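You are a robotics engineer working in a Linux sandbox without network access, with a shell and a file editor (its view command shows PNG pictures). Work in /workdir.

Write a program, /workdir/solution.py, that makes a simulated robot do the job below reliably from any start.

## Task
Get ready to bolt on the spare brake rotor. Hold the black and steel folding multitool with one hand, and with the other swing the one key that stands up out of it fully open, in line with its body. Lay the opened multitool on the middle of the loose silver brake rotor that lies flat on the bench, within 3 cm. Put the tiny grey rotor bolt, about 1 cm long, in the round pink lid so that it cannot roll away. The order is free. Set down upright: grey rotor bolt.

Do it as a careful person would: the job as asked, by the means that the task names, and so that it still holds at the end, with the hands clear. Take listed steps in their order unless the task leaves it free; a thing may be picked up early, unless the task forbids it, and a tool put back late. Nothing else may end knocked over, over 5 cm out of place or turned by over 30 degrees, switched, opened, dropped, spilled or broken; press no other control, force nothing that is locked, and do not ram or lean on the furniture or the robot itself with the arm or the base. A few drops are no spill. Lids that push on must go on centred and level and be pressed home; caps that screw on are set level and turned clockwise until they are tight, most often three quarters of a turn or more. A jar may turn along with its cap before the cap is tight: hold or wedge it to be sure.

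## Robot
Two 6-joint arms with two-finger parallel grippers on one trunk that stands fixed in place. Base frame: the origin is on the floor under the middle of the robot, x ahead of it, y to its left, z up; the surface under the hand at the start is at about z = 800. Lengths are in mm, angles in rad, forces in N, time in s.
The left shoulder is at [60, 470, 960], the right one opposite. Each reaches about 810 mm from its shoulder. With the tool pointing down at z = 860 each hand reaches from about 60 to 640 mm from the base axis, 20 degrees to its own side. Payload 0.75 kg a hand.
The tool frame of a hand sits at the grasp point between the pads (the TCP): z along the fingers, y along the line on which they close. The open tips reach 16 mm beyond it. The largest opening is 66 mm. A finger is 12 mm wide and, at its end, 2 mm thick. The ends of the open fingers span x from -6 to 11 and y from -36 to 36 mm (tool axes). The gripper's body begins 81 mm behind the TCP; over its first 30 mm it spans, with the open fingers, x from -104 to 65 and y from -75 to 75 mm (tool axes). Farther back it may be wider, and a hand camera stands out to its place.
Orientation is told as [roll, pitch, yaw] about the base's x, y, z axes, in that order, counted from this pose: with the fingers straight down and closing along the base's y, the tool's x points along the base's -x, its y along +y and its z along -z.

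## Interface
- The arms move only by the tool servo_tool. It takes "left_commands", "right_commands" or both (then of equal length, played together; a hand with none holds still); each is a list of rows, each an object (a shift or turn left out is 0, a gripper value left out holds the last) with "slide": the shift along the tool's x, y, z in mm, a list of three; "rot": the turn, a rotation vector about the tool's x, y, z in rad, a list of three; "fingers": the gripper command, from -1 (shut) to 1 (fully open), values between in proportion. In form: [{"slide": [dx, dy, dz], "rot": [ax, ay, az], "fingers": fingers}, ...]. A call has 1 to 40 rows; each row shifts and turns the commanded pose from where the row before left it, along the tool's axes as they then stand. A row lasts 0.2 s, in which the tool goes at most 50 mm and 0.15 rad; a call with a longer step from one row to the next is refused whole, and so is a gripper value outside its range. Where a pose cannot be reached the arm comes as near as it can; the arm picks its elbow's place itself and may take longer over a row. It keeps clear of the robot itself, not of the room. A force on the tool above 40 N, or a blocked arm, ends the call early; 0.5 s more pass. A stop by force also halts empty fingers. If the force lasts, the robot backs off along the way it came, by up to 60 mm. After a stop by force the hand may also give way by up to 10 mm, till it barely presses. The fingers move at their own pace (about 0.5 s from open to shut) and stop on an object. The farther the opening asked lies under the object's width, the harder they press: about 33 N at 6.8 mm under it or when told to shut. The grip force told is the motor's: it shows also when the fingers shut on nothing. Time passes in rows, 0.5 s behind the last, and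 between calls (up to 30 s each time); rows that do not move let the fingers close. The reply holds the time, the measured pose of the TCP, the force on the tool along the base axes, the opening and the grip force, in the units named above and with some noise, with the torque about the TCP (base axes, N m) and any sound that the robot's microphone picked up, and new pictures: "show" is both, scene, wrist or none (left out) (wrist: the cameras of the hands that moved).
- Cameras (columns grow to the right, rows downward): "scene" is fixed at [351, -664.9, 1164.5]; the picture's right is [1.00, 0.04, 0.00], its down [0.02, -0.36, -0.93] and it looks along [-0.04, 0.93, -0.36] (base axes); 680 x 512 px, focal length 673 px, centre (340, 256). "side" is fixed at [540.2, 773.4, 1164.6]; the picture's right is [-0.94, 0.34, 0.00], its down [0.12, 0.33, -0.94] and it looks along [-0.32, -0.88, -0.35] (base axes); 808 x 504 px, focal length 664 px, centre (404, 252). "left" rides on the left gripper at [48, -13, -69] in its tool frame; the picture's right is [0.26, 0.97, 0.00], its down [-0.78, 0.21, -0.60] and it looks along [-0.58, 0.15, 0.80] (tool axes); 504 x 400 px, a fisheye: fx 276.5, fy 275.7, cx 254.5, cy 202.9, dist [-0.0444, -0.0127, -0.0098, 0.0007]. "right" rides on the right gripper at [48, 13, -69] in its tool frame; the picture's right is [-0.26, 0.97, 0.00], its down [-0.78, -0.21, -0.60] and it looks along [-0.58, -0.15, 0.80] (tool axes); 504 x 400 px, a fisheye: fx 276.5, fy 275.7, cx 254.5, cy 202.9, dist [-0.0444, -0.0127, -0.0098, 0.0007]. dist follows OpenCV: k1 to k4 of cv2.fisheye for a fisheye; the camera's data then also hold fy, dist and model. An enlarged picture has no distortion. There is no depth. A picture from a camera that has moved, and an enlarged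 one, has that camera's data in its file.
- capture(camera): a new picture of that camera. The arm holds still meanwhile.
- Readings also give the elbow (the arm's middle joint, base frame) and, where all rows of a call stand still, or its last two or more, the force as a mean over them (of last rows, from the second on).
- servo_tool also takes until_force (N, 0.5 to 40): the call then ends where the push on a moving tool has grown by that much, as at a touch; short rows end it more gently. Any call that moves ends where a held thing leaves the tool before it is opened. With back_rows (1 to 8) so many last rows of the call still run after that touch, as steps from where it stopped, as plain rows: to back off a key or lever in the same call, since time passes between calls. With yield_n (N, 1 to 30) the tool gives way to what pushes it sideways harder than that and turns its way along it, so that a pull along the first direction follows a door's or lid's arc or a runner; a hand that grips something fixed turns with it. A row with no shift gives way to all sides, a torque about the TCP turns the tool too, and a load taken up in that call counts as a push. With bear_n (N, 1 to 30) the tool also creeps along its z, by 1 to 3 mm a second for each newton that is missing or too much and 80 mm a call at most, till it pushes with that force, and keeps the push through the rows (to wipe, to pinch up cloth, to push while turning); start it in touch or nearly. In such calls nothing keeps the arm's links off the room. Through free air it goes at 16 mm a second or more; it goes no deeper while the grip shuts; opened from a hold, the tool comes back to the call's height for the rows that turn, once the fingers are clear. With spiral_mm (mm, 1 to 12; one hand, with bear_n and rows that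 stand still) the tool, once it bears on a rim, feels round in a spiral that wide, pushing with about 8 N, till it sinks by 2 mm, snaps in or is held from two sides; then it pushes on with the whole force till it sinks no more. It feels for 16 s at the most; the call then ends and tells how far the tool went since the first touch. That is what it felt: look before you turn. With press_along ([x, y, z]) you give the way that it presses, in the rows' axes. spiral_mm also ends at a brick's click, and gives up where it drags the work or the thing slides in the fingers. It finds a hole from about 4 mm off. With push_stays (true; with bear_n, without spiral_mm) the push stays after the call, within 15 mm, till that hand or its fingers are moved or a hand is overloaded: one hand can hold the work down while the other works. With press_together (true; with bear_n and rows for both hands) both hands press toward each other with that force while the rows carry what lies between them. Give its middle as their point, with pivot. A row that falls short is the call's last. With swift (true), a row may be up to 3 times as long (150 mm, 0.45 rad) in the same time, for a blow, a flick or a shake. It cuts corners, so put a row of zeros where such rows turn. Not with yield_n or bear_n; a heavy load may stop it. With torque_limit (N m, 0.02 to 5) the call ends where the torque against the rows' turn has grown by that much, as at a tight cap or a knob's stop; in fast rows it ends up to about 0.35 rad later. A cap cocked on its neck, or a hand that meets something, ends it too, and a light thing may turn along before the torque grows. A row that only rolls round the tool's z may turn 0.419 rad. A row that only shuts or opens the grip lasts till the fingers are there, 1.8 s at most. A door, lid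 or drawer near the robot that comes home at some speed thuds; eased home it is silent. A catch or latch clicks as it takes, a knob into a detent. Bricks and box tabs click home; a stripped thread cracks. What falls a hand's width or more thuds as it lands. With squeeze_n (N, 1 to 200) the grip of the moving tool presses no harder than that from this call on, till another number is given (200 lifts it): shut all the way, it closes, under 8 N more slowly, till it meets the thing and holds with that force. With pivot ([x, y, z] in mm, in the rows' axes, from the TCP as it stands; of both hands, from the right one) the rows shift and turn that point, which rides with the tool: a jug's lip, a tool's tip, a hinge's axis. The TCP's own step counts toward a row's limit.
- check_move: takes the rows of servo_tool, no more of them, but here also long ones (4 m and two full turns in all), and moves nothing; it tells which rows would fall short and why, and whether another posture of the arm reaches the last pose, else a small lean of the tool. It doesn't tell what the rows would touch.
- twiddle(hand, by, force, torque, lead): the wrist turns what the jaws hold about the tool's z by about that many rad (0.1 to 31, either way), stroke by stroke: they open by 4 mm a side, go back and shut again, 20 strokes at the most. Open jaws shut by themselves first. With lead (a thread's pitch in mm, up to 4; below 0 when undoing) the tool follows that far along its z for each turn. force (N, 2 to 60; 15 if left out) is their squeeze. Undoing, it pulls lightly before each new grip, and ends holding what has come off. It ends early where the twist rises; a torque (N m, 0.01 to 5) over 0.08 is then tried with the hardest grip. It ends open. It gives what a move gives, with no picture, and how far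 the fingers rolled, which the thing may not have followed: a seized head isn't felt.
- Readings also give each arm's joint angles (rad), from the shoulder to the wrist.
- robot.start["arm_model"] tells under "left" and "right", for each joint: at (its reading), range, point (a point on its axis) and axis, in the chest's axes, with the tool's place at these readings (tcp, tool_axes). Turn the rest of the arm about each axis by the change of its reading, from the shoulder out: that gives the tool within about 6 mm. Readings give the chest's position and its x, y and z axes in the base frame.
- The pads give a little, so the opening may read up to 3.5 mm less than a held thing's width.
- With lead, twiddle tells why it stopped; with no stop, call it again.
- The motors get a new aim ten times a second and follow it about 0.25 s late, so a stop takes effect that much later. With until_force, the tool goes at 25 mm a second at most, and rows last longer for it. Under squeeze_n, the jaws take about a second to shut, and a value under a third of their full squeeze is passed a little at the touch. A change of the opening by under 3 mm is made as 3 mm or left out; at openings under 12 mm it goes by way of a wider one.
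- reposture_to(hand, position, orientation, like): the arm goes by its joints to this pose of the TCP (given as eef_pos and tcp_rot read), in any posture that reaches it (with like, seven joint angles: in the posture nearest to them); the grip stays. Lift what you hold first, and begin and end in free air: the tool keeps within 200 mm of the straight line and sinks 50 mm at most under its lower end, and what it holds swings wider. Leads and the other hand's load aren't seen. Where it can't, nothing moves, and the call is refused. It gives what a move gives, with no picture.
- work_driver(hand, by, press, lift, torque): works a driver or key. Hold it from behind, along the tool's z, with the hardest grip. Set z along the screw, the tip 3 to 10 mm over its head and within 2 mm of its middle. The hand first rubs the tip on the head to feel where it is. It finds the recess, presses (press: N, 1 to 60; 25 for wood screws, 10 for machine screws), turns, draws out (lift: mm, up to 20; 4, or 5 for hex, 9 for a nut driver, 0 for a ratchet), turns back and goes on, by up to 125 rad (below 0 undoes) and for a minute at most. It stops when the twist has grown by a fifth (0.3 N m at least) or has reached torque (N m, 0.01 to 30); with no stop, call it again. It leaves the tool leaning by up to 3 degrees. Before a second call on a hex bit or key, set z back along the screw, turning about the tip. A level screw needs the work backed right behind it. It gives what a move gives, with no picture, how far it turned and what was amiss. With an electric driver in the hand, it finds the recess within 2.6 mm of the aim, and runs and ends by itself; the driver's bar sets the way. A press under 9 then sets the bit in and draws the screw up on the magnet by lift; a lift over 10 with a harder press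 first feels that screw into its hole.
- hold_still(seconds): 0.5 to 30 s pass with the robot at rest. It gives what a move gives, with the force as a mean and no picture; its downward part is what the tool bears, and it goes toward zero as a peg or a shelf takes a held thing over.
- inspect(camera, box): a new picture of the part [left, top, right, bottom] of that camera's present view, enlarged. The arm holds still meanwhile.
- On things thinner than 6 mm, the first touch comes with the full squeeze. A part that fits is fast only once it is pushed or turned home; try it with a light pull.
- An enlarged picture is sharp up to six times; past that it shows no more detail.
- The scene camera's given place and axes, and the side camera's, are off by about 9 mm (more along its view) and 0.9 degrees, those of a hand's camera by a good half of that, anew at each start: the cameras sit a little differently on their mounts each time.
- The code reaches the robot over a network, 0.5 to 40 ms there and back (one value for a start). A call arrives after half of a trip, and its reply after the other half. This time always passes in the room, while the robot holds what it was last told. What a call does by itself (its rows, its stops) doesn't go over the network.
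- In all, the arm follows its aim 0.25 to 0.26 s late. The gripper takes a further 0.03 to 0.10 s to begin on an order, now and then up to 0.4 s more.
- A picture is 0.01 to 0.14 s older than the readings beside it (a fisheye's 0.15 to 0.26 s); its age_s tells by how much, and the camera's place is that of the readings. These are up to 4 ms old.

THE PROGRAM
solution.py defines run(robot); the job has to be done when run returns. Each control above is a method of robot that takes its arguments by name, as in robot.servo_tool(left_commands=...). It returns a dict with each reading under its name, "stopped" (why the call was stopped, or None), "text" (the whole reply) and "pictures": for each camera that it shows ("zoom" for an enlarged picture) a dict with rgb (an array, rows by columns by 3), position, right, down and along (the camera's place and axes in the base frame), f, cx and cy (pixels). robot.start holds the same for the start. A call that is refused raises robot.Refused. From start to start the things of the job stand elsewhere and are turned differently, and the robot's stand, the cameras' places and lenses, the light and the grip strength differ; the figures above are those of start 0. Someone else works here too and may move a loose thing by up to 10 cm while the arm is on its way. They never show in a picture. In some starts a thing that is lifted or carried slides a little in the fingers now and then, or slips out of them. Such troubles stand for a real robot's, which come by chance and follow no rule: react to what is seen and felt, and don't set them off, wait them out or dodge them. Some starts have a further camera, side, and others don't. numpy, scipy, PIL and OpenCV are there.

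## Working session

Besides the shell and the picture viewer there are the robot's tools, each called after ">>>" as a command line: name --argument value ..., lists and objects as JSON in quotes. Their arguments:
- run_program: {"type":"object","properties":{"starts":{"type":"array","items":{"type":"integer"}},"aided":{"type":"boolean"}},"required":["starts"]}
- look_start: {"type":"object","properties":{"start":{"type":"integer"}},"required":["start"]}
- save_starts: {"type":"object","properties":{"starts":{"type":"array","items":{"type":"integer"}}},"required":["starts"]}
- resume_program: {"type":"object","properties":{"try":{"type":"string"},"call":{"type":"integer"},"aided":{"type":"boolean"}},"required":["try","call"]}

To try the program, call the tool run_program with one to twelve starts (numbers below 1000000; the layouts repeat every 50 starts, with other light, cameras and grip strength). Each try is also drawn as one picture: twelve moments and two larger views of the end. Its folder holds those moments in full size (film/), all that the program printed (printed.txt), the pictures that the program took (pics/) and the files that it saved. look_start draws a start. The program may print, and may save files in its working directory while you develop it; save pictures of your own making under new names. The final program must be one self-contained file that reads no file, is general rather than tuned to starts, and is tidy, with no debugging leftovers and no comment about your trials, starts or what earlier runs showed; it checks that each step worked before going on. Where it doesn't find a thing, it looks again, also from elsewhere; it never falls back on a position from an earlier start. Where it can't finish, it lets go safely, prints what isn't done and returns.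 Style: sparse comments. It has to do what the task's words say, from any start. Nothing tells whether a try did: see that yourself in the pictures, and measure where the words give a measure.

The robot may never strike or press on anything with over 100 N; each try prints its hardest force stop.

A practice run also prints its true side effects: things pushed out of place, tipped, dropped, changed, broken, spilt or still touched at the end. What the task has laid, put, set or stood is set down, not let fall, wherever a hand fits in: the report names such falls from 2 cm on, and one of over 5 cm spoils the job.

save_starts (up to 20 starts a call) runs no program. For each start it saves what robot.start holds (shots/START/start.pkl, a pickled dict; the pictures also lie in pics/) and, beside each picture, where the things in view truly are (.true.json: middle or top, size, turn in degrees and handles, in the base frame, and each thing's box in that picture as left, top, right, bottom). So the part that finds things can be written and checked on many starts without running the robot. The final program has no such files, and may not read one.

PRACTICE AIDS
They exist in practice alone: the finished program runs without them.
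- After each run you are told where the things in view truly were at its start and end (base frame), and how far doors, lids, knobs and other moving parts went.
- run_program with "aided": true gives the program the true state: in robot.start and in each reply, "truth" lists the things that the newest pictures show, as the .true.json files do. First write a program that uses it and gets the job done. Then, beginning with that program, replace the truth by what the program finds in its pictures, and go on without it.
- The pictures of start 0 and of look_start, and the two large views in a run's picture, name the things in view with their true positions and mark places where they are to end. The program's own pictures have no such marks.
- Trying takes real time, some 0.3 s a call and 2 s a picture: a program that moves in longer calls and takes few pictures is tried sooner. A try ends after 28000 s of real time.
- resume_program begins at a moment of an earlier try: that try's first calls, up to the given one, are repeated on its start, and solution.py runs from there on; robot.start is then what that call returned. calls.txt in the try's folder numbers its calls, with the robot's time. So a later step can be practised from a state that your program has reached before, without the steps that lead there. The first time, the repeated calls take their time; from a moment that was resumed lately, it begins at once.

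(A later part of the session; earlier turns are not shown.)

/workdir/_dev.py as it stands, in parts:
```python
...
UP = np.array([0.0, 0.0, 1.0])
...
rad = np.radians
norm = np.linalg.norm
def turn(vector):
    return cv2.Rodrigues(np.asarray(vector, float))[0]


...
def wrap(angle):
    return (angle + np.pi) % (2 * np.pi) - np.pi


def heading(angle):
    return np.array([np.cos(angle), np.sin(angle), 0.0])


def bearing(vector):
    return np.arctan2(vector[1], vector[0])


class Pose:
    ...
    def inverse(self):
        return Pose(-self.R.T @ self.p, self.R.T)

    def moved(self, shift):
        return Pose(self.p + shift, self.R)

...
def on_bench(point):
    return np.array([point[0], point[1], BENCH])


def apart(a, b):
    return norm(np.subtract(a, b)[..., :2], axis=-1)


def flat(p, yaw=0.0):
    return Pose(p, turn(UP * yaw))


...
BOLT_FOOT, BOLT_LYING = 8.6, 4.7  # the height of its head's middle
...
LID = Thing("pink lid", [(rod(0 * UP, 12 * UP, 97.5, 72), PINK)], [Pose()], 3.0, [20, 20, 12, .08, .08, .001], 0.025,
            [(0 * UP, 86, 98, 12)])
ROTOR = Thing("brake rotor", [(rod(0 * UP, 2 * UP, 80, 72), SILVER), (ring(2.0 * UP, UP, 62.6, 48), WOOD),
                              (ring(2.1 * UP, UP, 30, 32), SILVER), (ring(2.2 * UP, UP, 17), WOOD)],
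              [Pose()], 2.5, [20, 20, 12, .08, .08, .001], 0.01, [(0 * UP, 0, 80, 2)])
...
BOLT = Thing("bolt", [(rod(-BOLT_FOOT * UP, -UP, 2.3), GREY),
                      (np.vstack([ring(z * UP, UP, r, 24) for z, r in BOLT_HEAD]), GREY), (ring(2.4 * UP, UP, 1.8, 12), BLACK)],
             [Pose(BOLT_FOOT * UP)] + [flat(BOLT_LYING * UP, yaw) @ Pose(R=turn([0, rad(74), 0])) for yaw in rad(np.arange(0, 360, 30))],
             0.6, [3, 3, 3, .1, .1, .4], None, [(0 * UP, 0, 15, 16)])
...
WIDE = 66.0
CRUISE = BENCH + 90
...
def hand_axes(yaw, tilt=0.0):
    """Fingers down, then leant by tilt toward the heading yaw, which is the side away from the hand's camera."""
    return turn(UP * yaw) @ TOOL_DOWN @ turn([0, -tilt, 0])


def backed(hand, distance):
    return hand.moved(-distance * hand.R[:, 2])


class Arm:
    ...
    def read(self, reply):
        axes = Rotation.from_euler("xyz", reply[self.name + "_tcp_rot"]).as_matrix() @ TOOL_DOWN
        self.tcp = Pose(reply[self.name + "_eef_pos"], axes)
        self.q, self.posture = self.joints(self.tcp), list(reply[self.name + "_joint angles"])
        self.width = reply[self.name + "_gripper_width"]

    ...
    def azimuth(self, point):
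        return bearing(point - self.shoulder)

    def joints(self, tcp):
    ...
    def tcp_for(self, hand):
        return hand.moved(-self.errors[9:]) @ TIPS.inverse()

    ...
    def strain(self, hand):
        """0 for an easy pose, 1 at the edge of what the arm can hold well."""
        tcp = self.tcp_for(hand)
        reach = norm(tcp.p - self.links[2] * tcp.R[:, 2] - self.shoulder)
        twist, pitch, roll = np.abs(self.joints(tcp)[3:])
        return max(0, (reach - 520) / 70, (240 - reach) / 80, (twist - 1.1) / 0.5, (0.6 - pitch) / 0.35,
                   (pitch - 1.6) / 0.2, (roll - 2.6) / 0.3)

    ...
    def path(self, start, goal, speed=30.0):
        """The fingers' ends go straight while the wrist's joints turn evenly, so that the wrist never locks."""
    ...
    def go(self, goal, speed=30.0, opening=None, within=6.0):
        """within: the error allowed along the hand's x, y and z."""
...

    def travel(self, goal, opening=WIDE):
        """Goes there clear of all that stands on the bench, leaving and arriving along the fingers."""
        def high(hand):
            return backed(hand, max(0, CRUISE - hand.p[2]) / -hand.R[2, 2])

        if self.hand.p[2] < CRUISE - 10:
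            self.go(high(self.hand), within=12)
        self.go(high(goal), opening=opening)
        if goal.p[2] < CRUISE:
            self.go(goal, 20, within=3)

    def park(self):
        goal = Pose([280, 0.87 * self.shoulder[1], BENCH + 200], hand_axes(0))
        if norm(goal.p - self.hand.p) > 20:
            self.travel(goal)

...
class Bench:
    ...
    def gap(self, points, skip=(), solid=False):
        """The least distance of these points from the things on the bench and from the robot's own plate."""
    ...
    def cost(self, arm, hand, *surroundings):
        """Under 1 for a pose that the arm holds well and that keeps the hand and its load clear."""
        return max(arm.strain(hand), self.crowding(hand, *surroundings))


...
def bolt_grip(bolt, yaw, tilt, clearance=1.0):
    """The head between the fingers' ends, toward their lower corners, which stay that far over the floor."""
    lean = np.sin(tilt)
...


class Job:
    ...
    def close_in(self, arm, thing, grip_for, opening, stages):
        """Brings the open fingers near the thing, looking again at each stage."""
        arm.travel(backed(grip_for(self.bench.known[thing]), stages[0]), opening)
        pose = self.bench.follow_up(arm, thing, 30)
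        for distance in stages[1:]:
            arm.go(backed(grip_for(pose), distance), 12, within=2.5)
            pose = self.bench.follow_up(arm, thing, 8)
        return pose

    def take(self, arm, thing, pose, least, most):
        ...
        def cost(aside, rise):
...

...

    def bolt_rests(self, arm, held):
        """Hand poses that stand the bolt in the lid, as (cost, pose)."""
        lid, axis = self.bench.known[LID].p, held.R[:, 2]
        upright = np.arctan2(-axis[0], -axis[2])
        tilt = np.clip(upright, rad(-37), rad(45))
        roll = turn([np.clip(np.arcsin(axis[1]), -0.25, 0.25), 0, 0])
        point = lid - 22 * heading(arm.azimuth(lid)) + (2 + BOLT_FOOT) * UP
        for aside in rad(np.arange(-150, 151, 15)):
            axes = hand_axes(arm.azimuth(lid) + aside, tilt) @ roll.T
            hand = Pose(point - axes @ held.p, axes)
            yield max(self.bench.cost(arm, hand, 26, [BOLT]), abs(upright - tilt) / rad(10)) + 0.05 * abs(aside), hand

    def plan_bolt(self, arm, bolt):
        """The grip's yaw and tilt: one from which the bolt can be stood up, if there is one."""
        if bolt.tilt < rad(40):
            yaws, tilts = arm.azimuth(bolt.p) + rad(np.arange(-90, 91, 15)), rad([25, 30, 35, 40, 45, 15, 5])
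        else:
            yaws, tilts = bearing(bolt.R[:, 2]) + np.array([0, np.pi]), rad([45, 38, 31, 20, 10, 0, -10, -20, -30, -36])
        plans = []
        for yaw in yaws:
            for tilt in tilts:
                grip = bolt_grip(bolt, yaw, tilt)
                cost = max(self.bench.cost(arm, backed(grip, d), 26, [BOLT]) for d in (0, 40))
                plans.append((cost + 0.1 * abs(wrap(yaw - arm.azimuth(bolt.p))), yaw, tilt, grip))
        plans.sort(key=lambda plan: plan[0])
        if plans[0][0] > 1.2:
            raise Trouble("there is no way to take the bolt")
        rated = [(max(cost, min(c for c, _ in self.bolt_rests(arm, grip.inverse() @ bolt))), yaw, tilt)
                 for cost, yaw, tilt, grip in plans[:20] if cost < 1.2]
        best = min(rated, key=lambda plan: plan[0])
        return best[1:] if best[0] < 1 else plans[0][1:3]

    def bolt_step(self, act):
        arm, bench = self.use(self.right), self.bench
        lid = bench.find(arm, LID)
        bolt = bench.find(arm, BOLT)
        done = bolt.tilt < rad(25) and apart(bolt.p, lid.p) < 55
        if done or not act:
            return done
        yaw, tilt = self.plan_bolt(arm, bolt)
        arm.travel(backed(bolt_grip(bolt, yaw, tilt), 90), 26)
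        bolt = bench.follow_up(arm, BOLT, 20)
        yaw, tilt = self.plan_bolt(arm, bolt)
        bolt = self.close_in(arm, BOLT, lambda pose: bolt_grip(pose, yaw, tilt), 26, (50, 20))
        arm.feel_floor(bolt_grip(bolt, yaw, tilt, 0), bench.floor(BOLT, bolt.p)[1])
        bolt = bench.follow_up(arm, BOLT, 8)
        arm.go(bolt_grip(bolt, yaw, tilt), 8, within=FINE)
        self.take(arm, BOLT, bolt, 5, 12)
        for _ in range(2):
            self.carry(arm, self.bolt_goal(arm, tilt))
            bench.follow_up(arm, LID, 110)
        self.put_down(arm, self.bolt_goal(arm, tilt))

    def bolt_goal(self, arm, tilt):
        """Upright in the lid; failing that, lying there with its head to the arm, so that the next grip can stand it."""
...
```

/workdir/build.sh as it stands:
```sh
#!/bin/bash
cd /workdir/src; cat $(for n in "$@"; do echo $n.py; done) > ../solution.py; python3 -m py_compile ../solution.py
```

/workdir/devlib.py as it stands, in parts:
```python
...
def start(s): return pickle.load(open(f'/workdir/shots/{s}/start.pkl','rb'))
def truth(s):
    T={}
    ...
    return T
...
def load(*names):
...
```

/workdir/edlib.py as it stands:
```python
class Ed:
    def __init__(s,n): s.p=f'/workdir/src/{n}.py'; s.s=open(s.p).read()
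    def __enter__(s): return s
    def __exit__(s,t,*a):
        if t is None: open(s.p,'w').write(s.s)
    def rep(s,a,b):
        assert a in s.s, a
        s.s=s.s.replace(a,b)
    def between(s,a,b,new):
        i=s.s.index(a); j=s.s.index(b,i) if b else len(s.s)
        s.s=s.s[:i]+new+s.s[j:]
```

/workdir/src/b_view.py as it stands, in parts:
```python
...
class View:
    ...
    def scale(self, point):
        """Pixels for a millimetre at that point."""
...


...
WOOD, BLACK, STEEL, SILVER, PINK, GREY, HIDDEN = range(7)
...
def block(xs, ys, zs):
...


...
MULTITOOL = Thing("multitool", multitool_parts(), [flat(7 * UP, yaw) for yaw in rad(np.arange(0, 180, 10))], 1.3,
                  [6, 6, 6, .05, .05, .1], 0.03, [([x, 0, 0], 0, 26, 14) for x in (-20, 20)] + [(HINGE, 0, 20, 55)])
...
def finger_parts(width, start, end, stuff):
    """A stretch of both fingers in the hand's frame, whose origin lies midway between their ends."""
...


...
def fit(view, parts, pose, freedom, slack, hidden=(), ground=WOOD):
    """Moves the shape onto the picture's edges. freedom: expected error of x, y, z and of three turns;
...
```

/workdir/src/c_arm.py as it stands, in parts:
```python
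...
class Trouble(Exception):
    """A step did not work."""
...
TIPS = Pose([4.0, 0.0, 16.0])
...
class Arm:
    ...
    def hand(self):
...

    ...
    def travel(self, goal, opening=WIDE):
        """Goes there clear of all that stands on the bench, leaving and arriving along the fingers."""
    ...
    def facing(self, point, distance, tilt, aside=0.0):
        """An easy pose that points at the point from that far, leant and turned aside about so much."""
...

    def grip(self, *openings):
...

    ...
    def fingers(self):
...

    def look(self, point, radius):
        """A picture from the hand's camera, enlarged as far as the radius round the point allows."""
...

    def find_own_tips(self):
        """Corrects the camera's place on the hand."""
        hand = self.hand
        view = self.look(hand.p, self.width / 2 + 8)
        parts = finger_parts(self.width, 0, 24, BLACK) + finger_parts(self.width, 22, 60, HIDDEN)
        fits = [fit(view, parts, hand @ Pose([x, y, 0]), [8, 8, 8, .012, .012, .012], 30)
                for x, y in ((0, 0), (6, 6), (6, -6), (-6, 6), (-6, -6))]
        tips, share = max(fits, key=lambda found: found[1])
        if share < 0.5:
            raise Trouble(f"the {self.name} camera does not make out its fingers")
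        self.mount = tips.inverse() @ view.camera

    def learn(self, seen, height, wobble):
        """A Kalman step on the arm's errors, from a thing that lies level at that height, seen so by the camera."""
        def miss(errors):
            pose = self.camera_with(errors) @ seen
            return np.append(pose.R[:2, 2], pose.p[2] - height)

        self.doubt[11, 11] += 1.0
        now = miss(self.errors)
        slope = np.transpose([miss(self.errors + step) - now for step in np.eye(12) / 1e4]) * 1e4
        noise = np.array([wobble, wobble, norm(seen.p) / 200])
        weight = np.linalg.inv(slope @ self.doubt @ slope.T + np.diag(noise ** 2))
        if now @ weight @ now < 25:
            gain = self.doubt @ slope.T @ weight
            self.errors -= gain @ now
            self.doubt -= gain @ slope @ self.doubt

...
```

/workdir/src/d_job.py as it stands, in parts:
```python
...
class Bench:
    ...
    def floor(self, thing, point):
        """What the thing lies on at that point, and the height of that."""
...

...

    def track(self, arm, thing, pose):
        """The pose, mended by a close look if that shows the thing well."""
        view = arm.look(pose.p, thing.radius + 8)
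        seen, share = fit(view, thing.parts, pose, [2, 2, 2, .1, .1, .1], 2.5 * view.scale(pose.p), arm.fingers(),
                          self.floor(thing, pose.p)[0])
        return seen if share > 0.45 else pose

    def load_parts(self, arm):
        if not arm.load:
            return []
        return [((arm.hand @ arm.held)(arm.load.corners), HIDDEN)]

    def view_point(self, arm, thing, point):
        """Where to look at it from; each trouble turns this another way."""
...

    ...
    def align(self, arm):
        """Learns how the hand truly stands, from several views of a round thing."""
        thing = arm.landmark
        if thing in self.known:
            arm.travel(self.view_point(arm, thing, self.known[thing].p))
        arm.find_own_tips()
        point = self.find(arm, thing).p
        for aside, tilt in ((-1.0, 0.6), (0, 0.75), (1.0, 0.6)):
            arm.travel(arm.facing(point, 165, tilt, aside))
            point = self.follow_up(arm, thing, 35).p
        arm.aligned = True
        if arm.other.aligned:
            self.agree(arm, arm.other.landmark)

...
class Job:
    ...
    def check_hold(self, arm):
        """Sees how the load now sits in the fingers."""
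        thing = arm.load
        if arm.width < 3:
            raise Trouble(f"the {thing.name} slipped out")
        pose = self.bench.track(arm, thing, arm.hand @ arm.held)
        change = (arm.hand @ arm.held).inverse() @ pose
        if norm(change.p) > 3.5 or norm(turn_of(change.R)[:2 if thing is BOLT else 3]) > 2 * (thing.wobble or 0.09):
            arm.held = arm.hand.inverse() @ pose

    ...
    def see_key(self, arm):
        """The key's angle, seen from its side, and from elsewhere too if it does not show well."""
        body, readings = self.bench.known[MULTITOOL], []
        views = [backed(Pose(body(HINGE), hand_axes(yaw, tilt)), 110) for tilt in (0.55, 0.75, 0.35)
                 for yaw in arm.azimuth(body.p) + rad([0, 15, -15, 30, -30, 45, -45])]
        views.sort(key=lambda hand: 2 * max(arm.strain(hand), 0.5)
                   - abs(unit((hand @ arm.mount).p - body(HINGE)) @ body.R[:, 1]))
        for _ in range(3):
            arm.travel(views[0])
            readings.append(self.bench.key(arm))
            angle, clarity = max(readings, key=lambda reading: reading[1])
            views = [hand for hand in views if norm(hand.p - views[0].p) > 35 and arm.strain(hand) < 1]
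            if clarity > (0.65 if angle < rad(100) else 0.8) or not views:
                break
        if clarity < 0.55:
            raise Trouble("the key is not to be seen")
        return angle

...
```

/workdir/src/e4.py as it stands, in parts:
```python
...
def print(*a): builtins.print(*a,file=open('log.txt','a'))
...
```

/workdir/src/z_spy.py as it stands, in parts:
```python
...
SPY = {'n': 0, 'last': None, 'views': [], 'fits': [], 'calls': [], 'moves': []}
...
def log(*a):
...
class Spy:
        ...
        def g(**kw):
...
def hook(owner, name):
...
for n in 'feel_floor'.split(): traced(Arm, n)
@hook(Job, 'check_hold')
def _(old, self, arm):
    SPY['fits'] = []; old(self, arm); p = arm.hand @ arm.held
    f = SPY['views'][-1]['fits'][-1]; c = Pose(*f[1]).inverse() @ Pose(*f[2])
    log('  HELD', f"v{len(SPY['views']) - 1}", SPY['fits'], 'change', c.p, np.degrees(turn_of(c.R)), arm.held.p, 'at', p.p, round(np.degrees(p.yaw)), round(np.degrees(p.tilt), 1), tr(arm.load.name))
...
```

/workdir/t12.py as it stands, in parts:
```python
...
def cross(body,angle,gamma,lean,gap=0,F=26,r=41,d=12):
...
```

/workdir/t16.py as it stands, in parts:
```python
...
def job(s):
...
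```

```bash
cd /workdir; python3 - <<'E'
from edlib import Ed
with Ed('c_arm') as e:
    e.between('    def find_own_tips(self):','    def learn(','''    def find_own_tips(self, poses):
        """Corrects the camera's place on the hand, by looking at the fingers from these poses till they show well."""
        found = []
        for pose in poses:
            self.travel(pose)
            view = self.look(self.hand.p, self.width / 2 + 12)
            parts = finger_parts(self.width, 0, 24, BLACK) + finger_parts(self.width, 22, 60, HIDDEN)
            for shift in (0 * UP, *block((-5, 5), (-5, 5), (-7, 7))):
                tips, share = fit(view, parts, self.hand @ Pose(shift), [8, 8, 8, .012, .012, .012], 30)
                found.append((tips.inverse() @ view.camera, share))
            mount, share = best(found)
            if share > 0.78:
                break
        if share < 0.5:
            raise Trouble(f"the {self.name} camera does not make out its fingers")
        self.mount = mount

''')
with Ed('a_geom') as e:
    e.rep('''def heading(angle):''','''def best(pairs):
    return max(pairs, key=lambda pair: pair[1])


def heading(angle):''')
with Ed('d_job') as e:
    e.between('    def track(self, arm, thing, pose):','    def load_parts','''    def track(self, arm):
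        """Where the arm's load is, if a close look shows it well. A long thing may have swung round the grip."""
        thing, pose = arm.load, arm.hand @ arm.held
        view = arm.look(pose.p, thing.radius + 8)
        swings = [0, 0.12, -0.12, 0.26, -0.26] if thing is MULTITOOL else [0]
        seen, share = best(fit(view, thing.parts, arm.hand @ Pose(R=turn([0, swing, 0])) @ arm.held, [2, 2, 2, .1, .1, .1],
                               2.5 * view.scale(pose.p), arm.fingers(), self.floor(thing, pose.p)[0]) for swing in swings)
        return seen if share > 0.45 else pose

''')
    e.rep('self.bench.track(arm, thing, arm.hand @ arm.held)','self.bench.track(arm)')
    e.rep('''        if thing in self.known:
            arm.travel(self.view_point(arm, thing, self.known[thing].p))
        arm.find_own_tips()
''','''        point = self.known[thing].p if thing in self.known else on_bench([400, arm.shoulder[1] / 2])
        arm.find_own_tips([arm.facing(point, 190, tilt, aside) for aside, tilt in ((0, 0.5), (-0.8, 0.1), (0.8, 0.1))])
''')
    e.rep('max(readings, key=lambda reading: reading[1])','best(readings)')
with Ed('z_spy') as e:
    e.rep("f = SPY['views'][-1]['fits'][-1]; c =","f = max(SPY['views'][-1]['fits'], key=lambda f: f[3]); SPY['views'][-1]['fits'].append(f); c =")
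    e.rep("@hook(Job, 'check_hold')","""@hook(Arm, 'find_own_tips')
def _(old, self, *a):
    SPY['fits'] = []; old(self, *a); log('  TIPS', self.name, SPY['fits'], self.mount.p)
@hook(Job, 'check_hold')""")
E
grep -n "best" src/b_view.py src/d_job.py src/c_arm.py
```

```text
src/b_view.py:186:    """Offset of the best fitting tone step along each normal, and its strength (1: as expected)."""
src/b_view.py:193:    best = np.argmax(np.minimum(rise[:, 1:-1], 0.8) * favour + 0.01 * rise[:, 1:-1], 1) + 1
src/b_view.py:194:    a, b, c = (rise[np.arange(len(best)), best + k] for k in (-1, 0, 1))
src/b_view.py:196:    return offsets[best + 1] + fine, 2 * b
src/b_view.py:254:    best, turned = np.max(scores, 0), np.argmax(scores, 0)
src/b_view.py:257:        row, column = np.unravel_index(np.argmax(best), best.shape)
src/b_view.py:259:        found.append((best[row, column], rests[turned[row, column]].moved(centre + np.append(shift, 0))))
src/b_view.py:260:        cv2.circle(best, (int(column), int(row)), int(rim.min()), 0, -1)
src/d_job.py:64:        """The best fit near rest. The multitool looks much the same from both ends; its keys tell which is which."""
src/d_job.py:89:        seen, share = best(fit(view, thing.parts, arm.hand @ Pose(R=turn([0, swing, 0])) @ arm.held, [2, 2, 2, .1, .1, .1],
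src/d_job.py:328:        best = min(rated, key=lambda plan: plan[0])
src/d_job.py:329:        return best[1:] if best[0] < 1 else plans[0][1:3]
src/d_job.py:373:        """The best places for the two-handed work, as (cost, pose)."""
src/d_job.py:430:            angle, clarity = best(readings)
src/c_arm.py:255:            mount, share = best(found)
```

```bash
cd /workdir; python3 - <<'E'
import re
for n in ('a_geom','c_arm','d_job'):
    s=open(f'src/{n}.py').read(); s=re.sub(r'\bbest\((?=pairs|fit|readings|found)','strongest(',s); open(f'src/{n}.py','w').write(s)
E
./build.sh a_geom b_view c_arm d_job z_spy; cat t16.py | head -30; grep -h "MOVED" runs/*/log.txt | python3 -c "
import sys,re,numpy as np
for l in sys.stdin:
    v=np.array(re.findall(r'-?\d+\.\d',l),float)
    if len(v)>=6 and np.hypot(*(v[3:5]-v[:2]))>40 and v[2]<806.5 and v[5]<806.5: print(l.strip(), round(np.hypot(*(v[3:5]-v[:2]))))"
```

```text
from vlib import *
import sys
class R:
    Refused=ValueError
    def reposture_to(s,**k): raise ValueError
def job(s):
    r=R(); r.start=start(s); J=M.Job.__new__(M.Job)
    J.left,J.right=M.Arm(r,'left',M.ROTOR),M.Arm(r,'right',M.LID); J.left.other,J.right.other=J.right,J.left
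    B=J.bench=M.Bench.__new__(M.Bench); B.known={}; T=truth(s)
    P=lambda n:np.array(T[n]['centre'],float)
    B.known[M.LID]=M.Pose(M.on_bench(P('pink tub lid') if 'pink tub lid' in T else P('pink lid')))
    B.known[M.ROTOR]=M.Pose(M.on_bench(P('slotted brake rotor')))
    B.known[M.MULTITOOL]=M.flat(M.on_bench(P('folding multitool'))+7*M.UP,-np.pi/2)
    B.known[M.BOLT]=B.known[M.LID].moved([-15,-15,10])
    return J
def one(s):
    J=job(s); b=J.bench.known[M.MULTITOOL]; pls=J.work_places()
    rob=lambda b:max(J.work_cost(M.flat(b.p+d,b.yaw+y)) for d in ([10,0,0],[-10,0,0],[0,10,0],[0,-10,0]) for y in (-.07,.07))
    arm,grip,place=J.plan_shift(b,pls); pl=place; th=J.bench.cost(arm,M.body_grip(pl,grip[0],round(grip[1]/np.pi)*np.pi,grip[2]),50,[M.MULTITOOL]); fr=J.bench.cost(arm,M.body_grip(b,*grip),58,[M.MULTITOOL])
    return f'{s} lid {J.bench.known[M.LID].p[:2].astype(int)} mt {b.p[:2].astype(int)} cost {J.work_cost(b):.2f} -> {pl.p[:2].astype(int)} {np.degrees(pl.yaw):.0f} {J.work_cost(pl):.2f} best {pls[0][0]:.2f} rob {rob(pl):.2f} from {fr:.2f} there {th:.2f} {arm.name[0]} {np.round(grip,2)} {np.degrees(place.yaw):.0f}'
if __name__=='__main__':
    from multiprocessing import Pool
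    import os
    print(os.cpu_count())
    for l in Pool().map(one,range(50)):
        if max(float(x) for x in __import__('re').findall(r'(?:rob|from|there) (\S+)',l))>0.7: print(l)
MOVED spare bolt [554.0, -152.0, 805.0] [550.0, -82.0, 803.0] 74 70
MOVED spare bolt [541.0, -358.0, 805.0] [505.0, -292.0, 803.0] 74 75
MOVED spare bolt [508.0, -198.0, 805.0] [556.0, -240.0, 803.0] 74 64
MOVED spare bolt [453.0, -286.0, 805.0] [394.0, -300.0, 803.0] 74 61
MOVED spare bolt [473.0, -141.0, 805.0] [444.0, -208.0, 803.0] 74 73
```

```bash
cd /workdir; cat > t33.py <<'E'
from t16 import *
from _dev import *
def one(s):
    rng=np.random.default_rng(s); out=[]
    J=job(s); B=J.bench; b0=on_bench(truth(s)['spare bolt']['centre']); del B.known[BOLT]
    while len(out)<8:
        p=b0+rng.uniform(50,95)*heading(rng.uniform(0,7))
        if B.gap(p[None]+UP,solid=False)<-11.5+0 or apart(p,B.known[LID].p)<112 or apart(p,B.known[ROTOR].p)<95 or apart(p,B.known[MULTITOOL].p)<55 or p[0]<240: continue
        yaw=rng.uniform(-np.pi,np.pi)
        bolt=flat(p+BOLT_LYING*UP,yaw)@Pose(R=turn([0,rad(74),0]))
        try:
            y,t=J.plan_bolt(J.right,bolt); grip=bolt_grip(bolt,y,t)
            c=max(B.cost(J.right,backed(grip,d),26,[BOLT]) for d in (0,40)); c2=min(c for c,_ in J.bolt_rests(J.right,grip.inverse()@bolt))
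            c3=J.right.strain(backed(grip,90))
        except Trouble: y=t=c=c2=c3=9
        out.append((s,*p[:2],np.degrees(yaw),np.degrees(y),np.degrees(t),c,c2,c3,apart(p,B.known[LID].p)-97.5))
    return out
if __name__=='__main__':
    from multiprocessing import Pool
    R=np.array(sum(Pool(2).map(one,range(50)),[]))
    print(len(R),'no way',(R[:,6]==9).mean(),'hard grip',((R[:,6]>0.9)&(R[:,6]<9)).mean(),'two-stage',((R[:,7]>1.2)&(R[:,7]<9)).mean(),'stage90 strain>1',((R[:,8]>1)&(R[:,8]<9)).mean())
    np.set_printoptions(precision=1,suppress=True)
    print(R[R[:,6]==9][:,[0,1,2,3,9]]); print(R[(R[:,8]>1)&(R[:,8]<9)]); np.save('t33.npy',R)
E
time python3 t33.py
```

```text
400 no way 0.0525 hard grip 0.0525 two-stage 0.2475 stage90 strain>1 0.08
[[   3.   575.1  -95.7  -39.2  161. ]
 [   3.   593.3 -121.8  -77.7  181.8]
 [   4.   554.6    1.3   -0.8  159.2]
 [   6.   626.3 -169.9 -112.9  161.9]
 [   7.   615.1 -181.2   99.2  248.5]
 [   9.   430.2 -264.5   73.9   17.5]
 [  15.   619.6  -88.2  140.1  132.2]
 [  15.   519.6  -47.3  -51.1   40.3]
 [  15.   592.6  -88.1   98.3  105.2]
 [  16.   431.7 -105.9   43.7   15.5]
 [  16.   562.  -137.6  166.3  149.3]
 [  17.   419.6  -85.8 -102.6   15.7]
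 [  17.   552.5 -115.1  113.4  147.4]
 [  20.   592.5 -168.   -61.2  130.1]
 [  21.   391.6 -213.6  -10.    16.1]
 [  28.   642.  -159.8   95.7  196.5]
 [  28.   602.3 -134.3  -61.4  149.4]
 [  30.   360.9 -116.7  144.8   16.5]
 [  39.   563.   -93.8  127.2  118.6]
 [  40.   672.2  -66.  -162.8  172.2]
 [  49.   580.3 -133.5  126.6  161.8]]
[[   0.   436.1 -192.4   82.7   82.7  -30.     0.7    0.1    1.9  105.8]
 [   0.   406.2 -226.8   14.9   14.9  -30.     0.8    0.1    1.8  123.9]
 [   1.   447.3 -389.4   13.7   13.7  -30.     0.5    0.1    1.4  183.4]
 [   2.   505.5 -263.2   82.3   82.3  -30.     0.8    0.1    1.8  175.3]
 [   2.   530.1 -285.4  -27.8  -27.8  -20.     0.8    0.9    1.3  208.4]
 [   2.   549.4 -150.7  -55.5  -55.5   10.     1.     3.9    1.2  149.2]
 [   8.   561.4 -176.   -65.3  114.7   20.     0.9    1.7    1.1  105.2]
 [   8.   475.5 -265.6   37.5   37.5  -20.     0.5    0.9    1.3   63.8]
 [  12.   489.6 -249.2   14.9   14.9  -20.     0.8    0.9    2.   122.3]
 [  13.   549.  -120.9  112.   112.    45.     0.9    7.4    1.   140.2]
 [  18.   437.6 -183.    85.    85.   -30.     0.8    0.1    2.    41.3]
 [  19.   501.1 -286.5   76.9   76.9  -30.     0.7    0.1    1.6   82.6]
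 [  20.   519.7 -264.4  -18.5  -18.5  -20.     0.8    0.9    1.7   85.9]
 [  22.   483.6 -176.3  106.9  106.9  -30.     0.7    0.1    1.    42.7]
 [  22.   531.7 -195.4  -47.1  -47.1  -20.     0.8    0.9    1.    90.3]
 [  24.   488.5 -230.2   87.3   87.3  -30.     0.8    0.1    1.7  124.3]
 [  29.   524.2 -292.8   47.3   47.3  -20.     0.9    0.9    2.   189.3]
 [  29.   487.  -291.2  -28.3  -28.3  -30.     0.5    0.1    1.4  170.8]
 [  30.   358.8 -225.6   40.    40.   -30.     0.3    0.1    1.3  123.5]
 [  30.   375.7 -121.8  167.5  347.5  -36.     0.6    7.3    1.6   25.6]
 [  31.   378.8 -277.7   34.3   34.3  -30.     0.1    0.1    1.   152.3]
 [  32.   331.8 -146.3   38.8   38.8  -30.     0.9    0.1    2.    63.5]
 [  32.   425.5 -192.5  -14.7  -14.7  -30.     0.5    0.1    1.2  123.4]
 [  34.   540.2 -422.    45.9   45.9  -20.     0.6    0.9    1.   296.9]
 [  36.   421.7 -236.     4.     4.   -30.     0.7    0.1    1.7  175. ]
 [  38.   443.3 -178.2   48.8   48.8  -20.     0.8    0.9    2.    43.6]
 [  41.   417.4 -276.1   33.9   33.9  -30.     0.7    0.1    1.7   45. ]
 [  44.   434.1 -286.5   16.6   16.6  -30.     0.8    0.1    1.9   77.2]
 [  46.   430.4 -276.1    4.1    4.1  -30.     0.6    0.1    1.6  148.7]
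 [  46.   462.1 -227.    -0.3   -0.3  -20.     0.5    0.9    1.   124.8]
 [  47.   556.4 -172.5  -64.5  115.5   20.     0.9    1.7    1.   157.1]
 [  48.   418.2 -343.8    5.     5.   -30.     0.2    0.1    1.1  177.6]]
real	0m18.778s
user	0m33.377s
sys	0m0.297s
```

```bash
cd /workdir; python3 - <<'E'
from t16 import *
from _dev import *
J=job(0); a=J.right
print(a.links, start(0)['arm_model']['right']['range'])
R=np.load('t33.npy')
for r in R[(R[:,8]>1.3)&(R[:,8]<9)][:14]:
    bolt=flat(on_bench(r[1:3])+BOLT_LYING*UP,rad(r[3]))@Pose(R=turn([0,rad(74),0])); g=bolt_grip(bolt,rad(r[4]),rad(r[5]))
    o=[]
    for h in (g,backed(g,50),backed(g,100),g.moved(90*UP),backed(g,30).moved(62*UP)):
        t=a.tcp_for(h); o.append((round(norm(t.p-a.links[2]*t.R[:,2]-a.shoulder)),a.joints(t)[3:5].round(2).tolist()))
    print(r[1:6].round(),o)
E
grep -h "fell short\|out of reach" runs/02[3-7]*/log.txt | cut -c1-250 | head
```

```text
(np.float64(305.84908043020175), np.float64(299.9345928698455), np.float64(199.8088336385556)) [[-3.05433, 3.05433], [-1.81514, 1.22173], [0.0, 0.0], [0.03491, 3.10669], [-3.05433, 3.05433], [-1.8326, 2.19911], [-3.05433, 3.05433]]
[ 436. -192.   83.   83.  -30.] [(549, [-0.31, 1.61]), (573, [-0.31, 1.79]), (600, [-0.33, 2.04]), (561, [-0.32, 1.81]), (573, [-0.32, 1.86])]
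[ 406. -227.   15.   15.  -30.] [(528, [0.14, 1.61]), (556, [0.14, 1.79]), (587, [0.14, 2.02]), (540, [0.14, 1.82]), (554, [0.14, 1.87])]
[ 447. -389.   14.   14.  -30.] [(506, [-0.01, 1.56]), (535, [-0.01, 1.73]), (567, [-0.01, 1.93]), (518, [-0.01, 1.78]), (533, [-0.01, 1.81])]
[ 505. -263.   82.   82.  -30.] [(558, [-0.38, 1.59]), (579, [-0.38, 1.76]), (603, [-0.4, 2.01]), (570, [-0.39, 1.78]), (580, [-0.39, 1.83])]
[ 490. -249.   15.   15.  -20.] [(559, [0.06, 1.59]), (581, [0.06, 1.78]), (607, [0.07, 2.03]), (573, [0.06, 1.82]), (583, [0.06, 1.87])]
[ 438. -183.   85.   85.  -30.] [(554, [-0.32, 1.62]), (578, [-0.32, 1.8]), (604, [-0.34, 2.06]), (566, [-0.33, 1.82]), (577, [-0.33, 1.87])]
[ 501. -286.   77.   77.  -30.] [(549, [-0.36, 1.57]), (571, [-0.35, 1.74]), (596, [-0.37, 1.97]), (561, [-0.37, 1.77]), (571, [-0.37, 1.81])]
[ 520. -264.  -18.  -18.  -20.] [(564, [0.21, 1.55]), (583, [0.21, 1.73]), (605, [0.22, 1.97]), (578, [0.21, 1.77]), (586, [0.21, 1.82])]
[ 488. -230.   87.   87.  -30.] [(557, [-0.38, 1.58]), (578, [-0.38, 1.75]), (602, [-0.4, 2.0]), (569, [-0.39, 1.78]), (578, [-0.39, 1.82])]
[ 524. -293.   47.   47.  -20.] [(568, [-0.13, 1.61]), (589, [-0.13, 1.81]), (613, [-0.14, 2.0]), (582, [-0.14, 1.84]), (591, [-0.14, 1.9])]
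[ 487. -291.  -28.  -28.  -30.] [(539, [0.34, 1.55]), (562, [0.33, 1.72]), (588, [0.34, 1.92]), (551, [0.35, 1.75]), (562, [0.34, 1.79])]
[ 376. -122.  168.  348.  -36.] [(545, [0.46, 1.59]), (567, [0.45, 1.75]), (593, [0.46, 1.97]), (555, [0.47, 1.77]), (566, [0.46, 1.82])]
[ 332. -146.   39.   39.  -30.] [(531, [0.08, 1.64]), (560, [0.08, 1.82]), (591, [0.08, 2.06]), (543, [0.08, 1.85]), (557, [0.08, 1.89])]
[ 422. -236.    4.    4.  -30.] [(530, [0.2, 1.6]), (557, [0.19, 1.78]), (587, [0.2, 2.0]), (542, [0.2, 1.81]), (555, [0.2, 1.85])]
      TEXT ["right hand out of reach, approached as far as the arm can: row 8 (row 8: the arm can't take that pose from this posture; short by 13.0 mm and 0.122 rad)"]
      TEXT ["right hand out of reach, approached as far as the arm can: row 3 (row 3: the arm can't take that pose from this posture; short by 6.0 mm and 0.017 rad)"]
      TEXT ["right hand out of reach, approached as far as the arm can: row 1 (row 1: the arm can't take that pose from this posture; short by 13.0 mm and 0.017 rad)"]
      TEXT ["right hand out of reach, approached as far as the arm can: row 1 (row 1: the arm can't take that pose from this posture; short by 16.0 mm and 0.017 rad)"]
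      TEXT ["right hand out of reach, approached as far as the arm can: row 1 (row 1: the arm can't take that pose from this posture; short by 21.0 mm and 0.035 rad)"]
      TEXT ["right hand out of reach, approached as far as the arm can: row 1 (row 1: the arm can't take that pose from this posture; short by 23.0 mm and 0.035 rad)"]
      TEXT ["right hand out of reach, approached as far as the arm can: row 1 (row 1: the arm can't take that pose from this posture; short by 28.0 mm and 0.035 rad)"]
      TEXT ["right hand out of reach, approached as far as the arm can: row 1 (row 1: the arm can't take that pose from this posture; short by 31.0 mm and 0.052 rad)"]
      TEXT ["right hand out of reach, approached as far as the arm can: row 1 (row 1: the arm can't take that pose from this posture; short by 34.0 mm and 0.052 rad)"]
      TEXT ["right hand out of reach, approached as far as the arm can: row 1 (row 1: the arm can't take that pose from this posture; short by 38.0 mm and 0.052 rad)"]
```

```bash
cd /workdir; python3 - <<'E'
from edlib import Ed
with Ed('c_arm') as e:
    e.rep('''        twist, pitch, roll = np.abs(self.joints(tcp)[3:])
''','''        twist, pitch, roll = np.abs(self.joints(tcp) - self.errors[:6])[3:]
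''')
    e.between('    def travel(self, goal, opening=WIDE):','    def park(self):','''    def short_of(self, hand, distance):
        """That far back along the fingers, and swung as far toward upright as the arm needs."""
        upright = np.cross(hand.R[:, 2], -UP)
        poses = [backed(Pose(hand.p, turn(share * upright) @ hand.R), distance) for share in np.linspace(0, min(distance / 80, 1), 6)]
        return min(poses, key=lambda pose: max(self.strain(pose), 0.9))

    def travel(self, goal, opening=WIDE):
        """Goes there clear of all that stands on the bench, leaving and arriving along the fingers."""
        def high(hand):
            return self.short_of(hand, max(0, CRUISE - hand.p[2]) / -hand.R[2, 2])

        if self.hand.p[2] < CRUISE - 10:
            self.go(high(self.hand), within=12)
        self.go(high(goal), opening=opening)
        if goal.p[2] < CRUISE:
            self.go(goal, 20, within=3)

''')
with Ed('d_job') as e:
    e.rep('arm.travel(backed(grip_for(self.bench.known[thing]), stages[0]), opening)','arm.travel(arm.short_of(grip_for(self.bench.known[thing]), stages[0]), opening)')
    e.rep('arm.go(backed(grip_for(pose), distance), 12, within=2.5)','arm.go(arm.short_of(grip_for(pose), distance), 12, within=2.5)')
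    e.rep('arm.travel(backed(bolt_grip(bolt, yaw, tilt), 90), 26)','arm.travel(arm.short_of(bolt_grip(bolt, yaw, tilt), 90), 26)')
    e.rep('self.take(arm, BOLT, bolt, 5, 12)','self.take(arm, BOLT, bolt, 5, 14)')
    e.between('    def bolt_rests(self, arm, held):','    def bolt_step','''    def bolt_rests(self, arm, held):
        """Hand poses that stand the bolt in the lid, as (cost, pose)."""
        lid, axis = self.bench.known[LID].p, held.R[:, 2]
        tilt = np.clip(np.arctan2(-axis[0], -axis[2]), rad(-37), rad(45))
        roll = turn([np.clip(np.arcsin(axis[1]), -0.25, 0.25), 0, 0])
        point = lid - 22 * heading(arm.azimuth(lid)) + (2 + BOLT_FOOT) * UP
        for aside in rad(np.arange(-150, 151, 15)):
            axes = hand_axes(arm.azimuth(lid) + aside, tilt) @ roll.T
            hand = Pose(point - axes @ held.p, axes)
            cost = max(self.bench.cost(arm, hand.moved(rise * UP), 26, [BOLT]) for rise in (0, 20))
            yield max(cost, (hand @ held).tilt / rad(10)) + 0.05 * abs(aside), hand

    def plan_bolt(self, arm, bolt):
        """The grip's yaw and tilt: one from which the bolt can be stood up, if there is one.
        A lying bolt is taken askew only where the arm cannot take it square."""
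        if bolt.tilt < rad(40):
            yaws = [(arm.azimuth(bolt.p) + aside, 0) for aside in rad(np.arange(-90, 91, 15))]
            tilts = rad([25, 30, 35, 40, 45, 15, 5])
        else:
            yaws = [(bearing(bolt.R[:, 2]) + end + skew, 0.9 + 0.1 * abs(skew) if skew else 0)
                    for end in (0, np.pi) for skew in rad([0, 15, -15, 30, -30, 50, -50, 70, -70, 90])]
            tilts = rad([45, 38, 31, 20, 10, 0, -10, -20, -30, -36])
        plans = []
        for yaw, least in yaws:
            for tilt in tilts:
                grip = bolt_grip(bolt, yaw, tilt)
                cost = max(self.bench.cost(arm, arm.short_of(grip, d), 26, [BOLT]) for d in (0, 20, 50))
                plans.append((max(cost + 0.1 * abs(wrap(yaw - arm.azimuth(bolt.p))), least + 0.1 * cost), yaw, tilt, grip))
        plans.sort(key=lambda plan: plan[0])
        if plans[0][0] > 1.25:
            raise Trouble("there is no way to take the bolt")
        rated = [(max(cost, min(c for c, _ in self.bolt_rests(arm, grip.inverse() @ bolt))), yaw, tilt)
                 for cost, yaw, tilt, grip in plans[:20]]
        cost, yaw, tilt = min(rated, key=lambda plan: plan[0])
        return (yaw, tilt) if cost < 1 else plans[0][1:3]

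''')
E
./build.sh a_geom b_view c_arm d_job z_spy; cat > t33.py <<'E'
from t16 import *
from _dev import *
def lim(a,hands):
    o=[]
    for h in hands:
        t=a.tcp_for(h); q=a.joints(t); o.append((norm(t.p-a.links[2]*t.R[:,2]-a.shoulder),q[4],-q[4],abs(q[3]),abs(q[5])))
    return np.max(o,0)
def one(s):
    rng=np.random.default_rng(s); out=[]
    J=job(s); B=J.bench; a=J.right; b0=on_bench(truth(s)['spare bolt']['centre']); del B.known[BOLT]
    while len(out)<8:
        p=b0+rng.uniform(50,95)*heading(rng.uniform(0,7))
        if apart(p,B.known[LID].p)<112 or apart(p,B.known[ROTOR].p)<95 or apart(p,B.known[MULTITOOL].p)<55 or p[0]<240: continue
        yaw=rng.uniform(-np.pi,np.pi)
        bolt=flat(p+BOLT_LYING*UP,yaw)@Pose(R=turn([0,rad(74),0])); L=np.zeros(5); sk=c4=0
        try:
            y,t=J.plan_bolt(a,bolt); grip=bolt_grip(bolt,y,t)
            c=B.cost(a,grip,26,[BOLT]); a.held=grip.inverse()@bolt; c2=min(c for c,_ in J.bolt_rests(a,a.held))
            high=lambda h:a.short_of(h,max(0,CRUISE-h.p[2])/-h.R[2,2])
            s90,s50,s20=(a.short_of(grip,d) for d in (90,50,20)); rest=J.bolt_goal(a,t); c4=B.cost(a,rest,26,[BOLT])
            B.troubles=0
            way=[B.view_point(a,BOLT,p),high(s90),s90,high(s50),s50,s20,grip,grip.moved(21*UP),rest.moved(21*UP),rest,high(rest),B.view_point(a,LID,B.known[LID].p)]
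            L=lim(a,sum((a.path(u,v) for u,v in zip(way,way[1:])),[])); sk=np.degrees(wrap(2*(y-yaw))/2)
            if c2>1.2:
                b2=rest@a.held; b2=flat(on_bench(b2.p)+(BOLT_LYING+2)*UP,bearing(b2.R[:,2]))@Pose(R=turn([0,rad(74),0]))
                y2,t2=J.plan_bolt(a,b2); c2=10+min(c for c,_ in J.bolt_rests(a,bolt_grip(b2,y2,t2).inverse()@b2))
        except Trouble: y=t=c=c2=9
        out.append((s,*p[:2],np.degrees(yaw),np.degrees(y),np.degrees(t),c,c2,sk,apart(p,B.known[LID].p)-97.5,*L,c4))
    return out
if __name__=='__main__':
    from multiprocessing import Pool
    R=np.array(sum(Pool(2).map(one,range(50)),[]))
    print(len(R),'no way',(R[:,6]==9).mean(),'hard grip',((R[:,6]>0.9)&(R[:,6]<9)).mean(),'two-stage',(R[:,7]>10).mean(),'3 stage',(R[:,7]>11.2).mean(),'skew',(abs(R[:,8])>1).mean())
    np.set_printoptions(precision=1,suppress=True)
    print(R[R[:,6]==9][:,[0,1,2,3,9]]); print('skews',R[abs(R[:,8])>1][:,8])
    np.set_printoptions(precision=2,suppress=True); print(np.percentile(R[R[:,6]<9][:,10:],[50,90,98,100],axis=0)); np.save('t33.npy',R)
E
time python3 t33.py
```

```text
400 no way 0.0025 hard grip 0.0225 two-stage 0.2825 3 stage 0.05 skew 0.12
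[[  16.   562.  -137.6  166.3  149.3]]
skews [-15. -30.  15.  50. -15. -15. -90. -15. -50. -30. -15. -15.  70.  15. -15. -30.  15.  15.  15. -30.  15.  50. -15.  50. -50. -50.  70. -15. -30. -30.  50.  15.  30. -70. -30. -50. -30.  50.  15.
  15.  15.  15. -15.  15. -15.  15.  15.  50.]
[[543.98   1.67  -0.7    0.97   2.04   0.08]
 [580.56   1.77  -0.48   1.26   2.61   0.74]
 [583.54   1.78  -0.35   1.46   2.82   0.81]
 [593.98   1.8   -0.29   1.56   2.84   0.91]]
real	3m18.212s
user	5m58.790s
sys	0m0.258s
```

```bash
cd /workdir && ls && wc -l src/*.py solution.py && cat build.sh && ls runs | tail -30
```

```text
__pycache__
_dev.py
bolts.pkl
build.sh
cal.pkl
devlib.py
edlib.py
ev.sh
fing.pkl
held.pkl
keys.pkl
kin.pkl
lg.sh
mont.py
o1.txt
o2.txt
pics
runs
shots
solution.py
src
src_bak26
src_old
start0
summ.py
t1.py
t10.py
t11.py
t12.py
t13.py
t14.py
t15.py
t16.py
t17.py
t18.py
t19.py
t2.py
t20.py
t21.py
t22.py
t23.py
t24.py
t25.py
t26.py
t27.py
t28.py
t29.py
t3.py
t30.py
t31.py
t32.py
t33.npy
t33.py
t4.py
t5.py
t6.py
t7.py
t8.py
t9.py
tips.pkl
tm.py
v
vlib.py
vw.py
    74 src/a_geom.py
   287 src/b_view.py
   287 src/c_arm.py
     1 src/cheat.py
   549 src/d_job.py
    21 src/e1.py
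    21 src/e10.py
    27 src/e11.py
    24 src/e12.py
    23 src/e2.py
    27 src/e3.py
    21 src/e4.py
    26 src/e5.py
    24 src/e6.py
    12 src/e7.py
    96 src/e8.py
    22 src/e9.py
     1 src/nobolt.py
    85 src/x_arm.py
    44 src/x_base.py
    18 src/x_kin.py
   129 src/z_spy.py
  1326 solution.py
  3145 total
#!/bin/bash
cd /workdir/src; cat $(for n in "$@"; do echo $n.py; done) > ../solution.py; python3 -m py_compile ../solution.py
024_start34
024_start4
024_start40
024_start45
024_start47
024_start48
024_start6
024_start7
025_start30
025_start34
026_start14
026_start15
026_start28
026_start30
026_start34
026_start45
026_start47
026_start48
027_start10
027_start11
027_start12
027_start16
027_start21
027_start24
027_start29
027_start32
027_start4
027_start47
027_start5
027_start9
```

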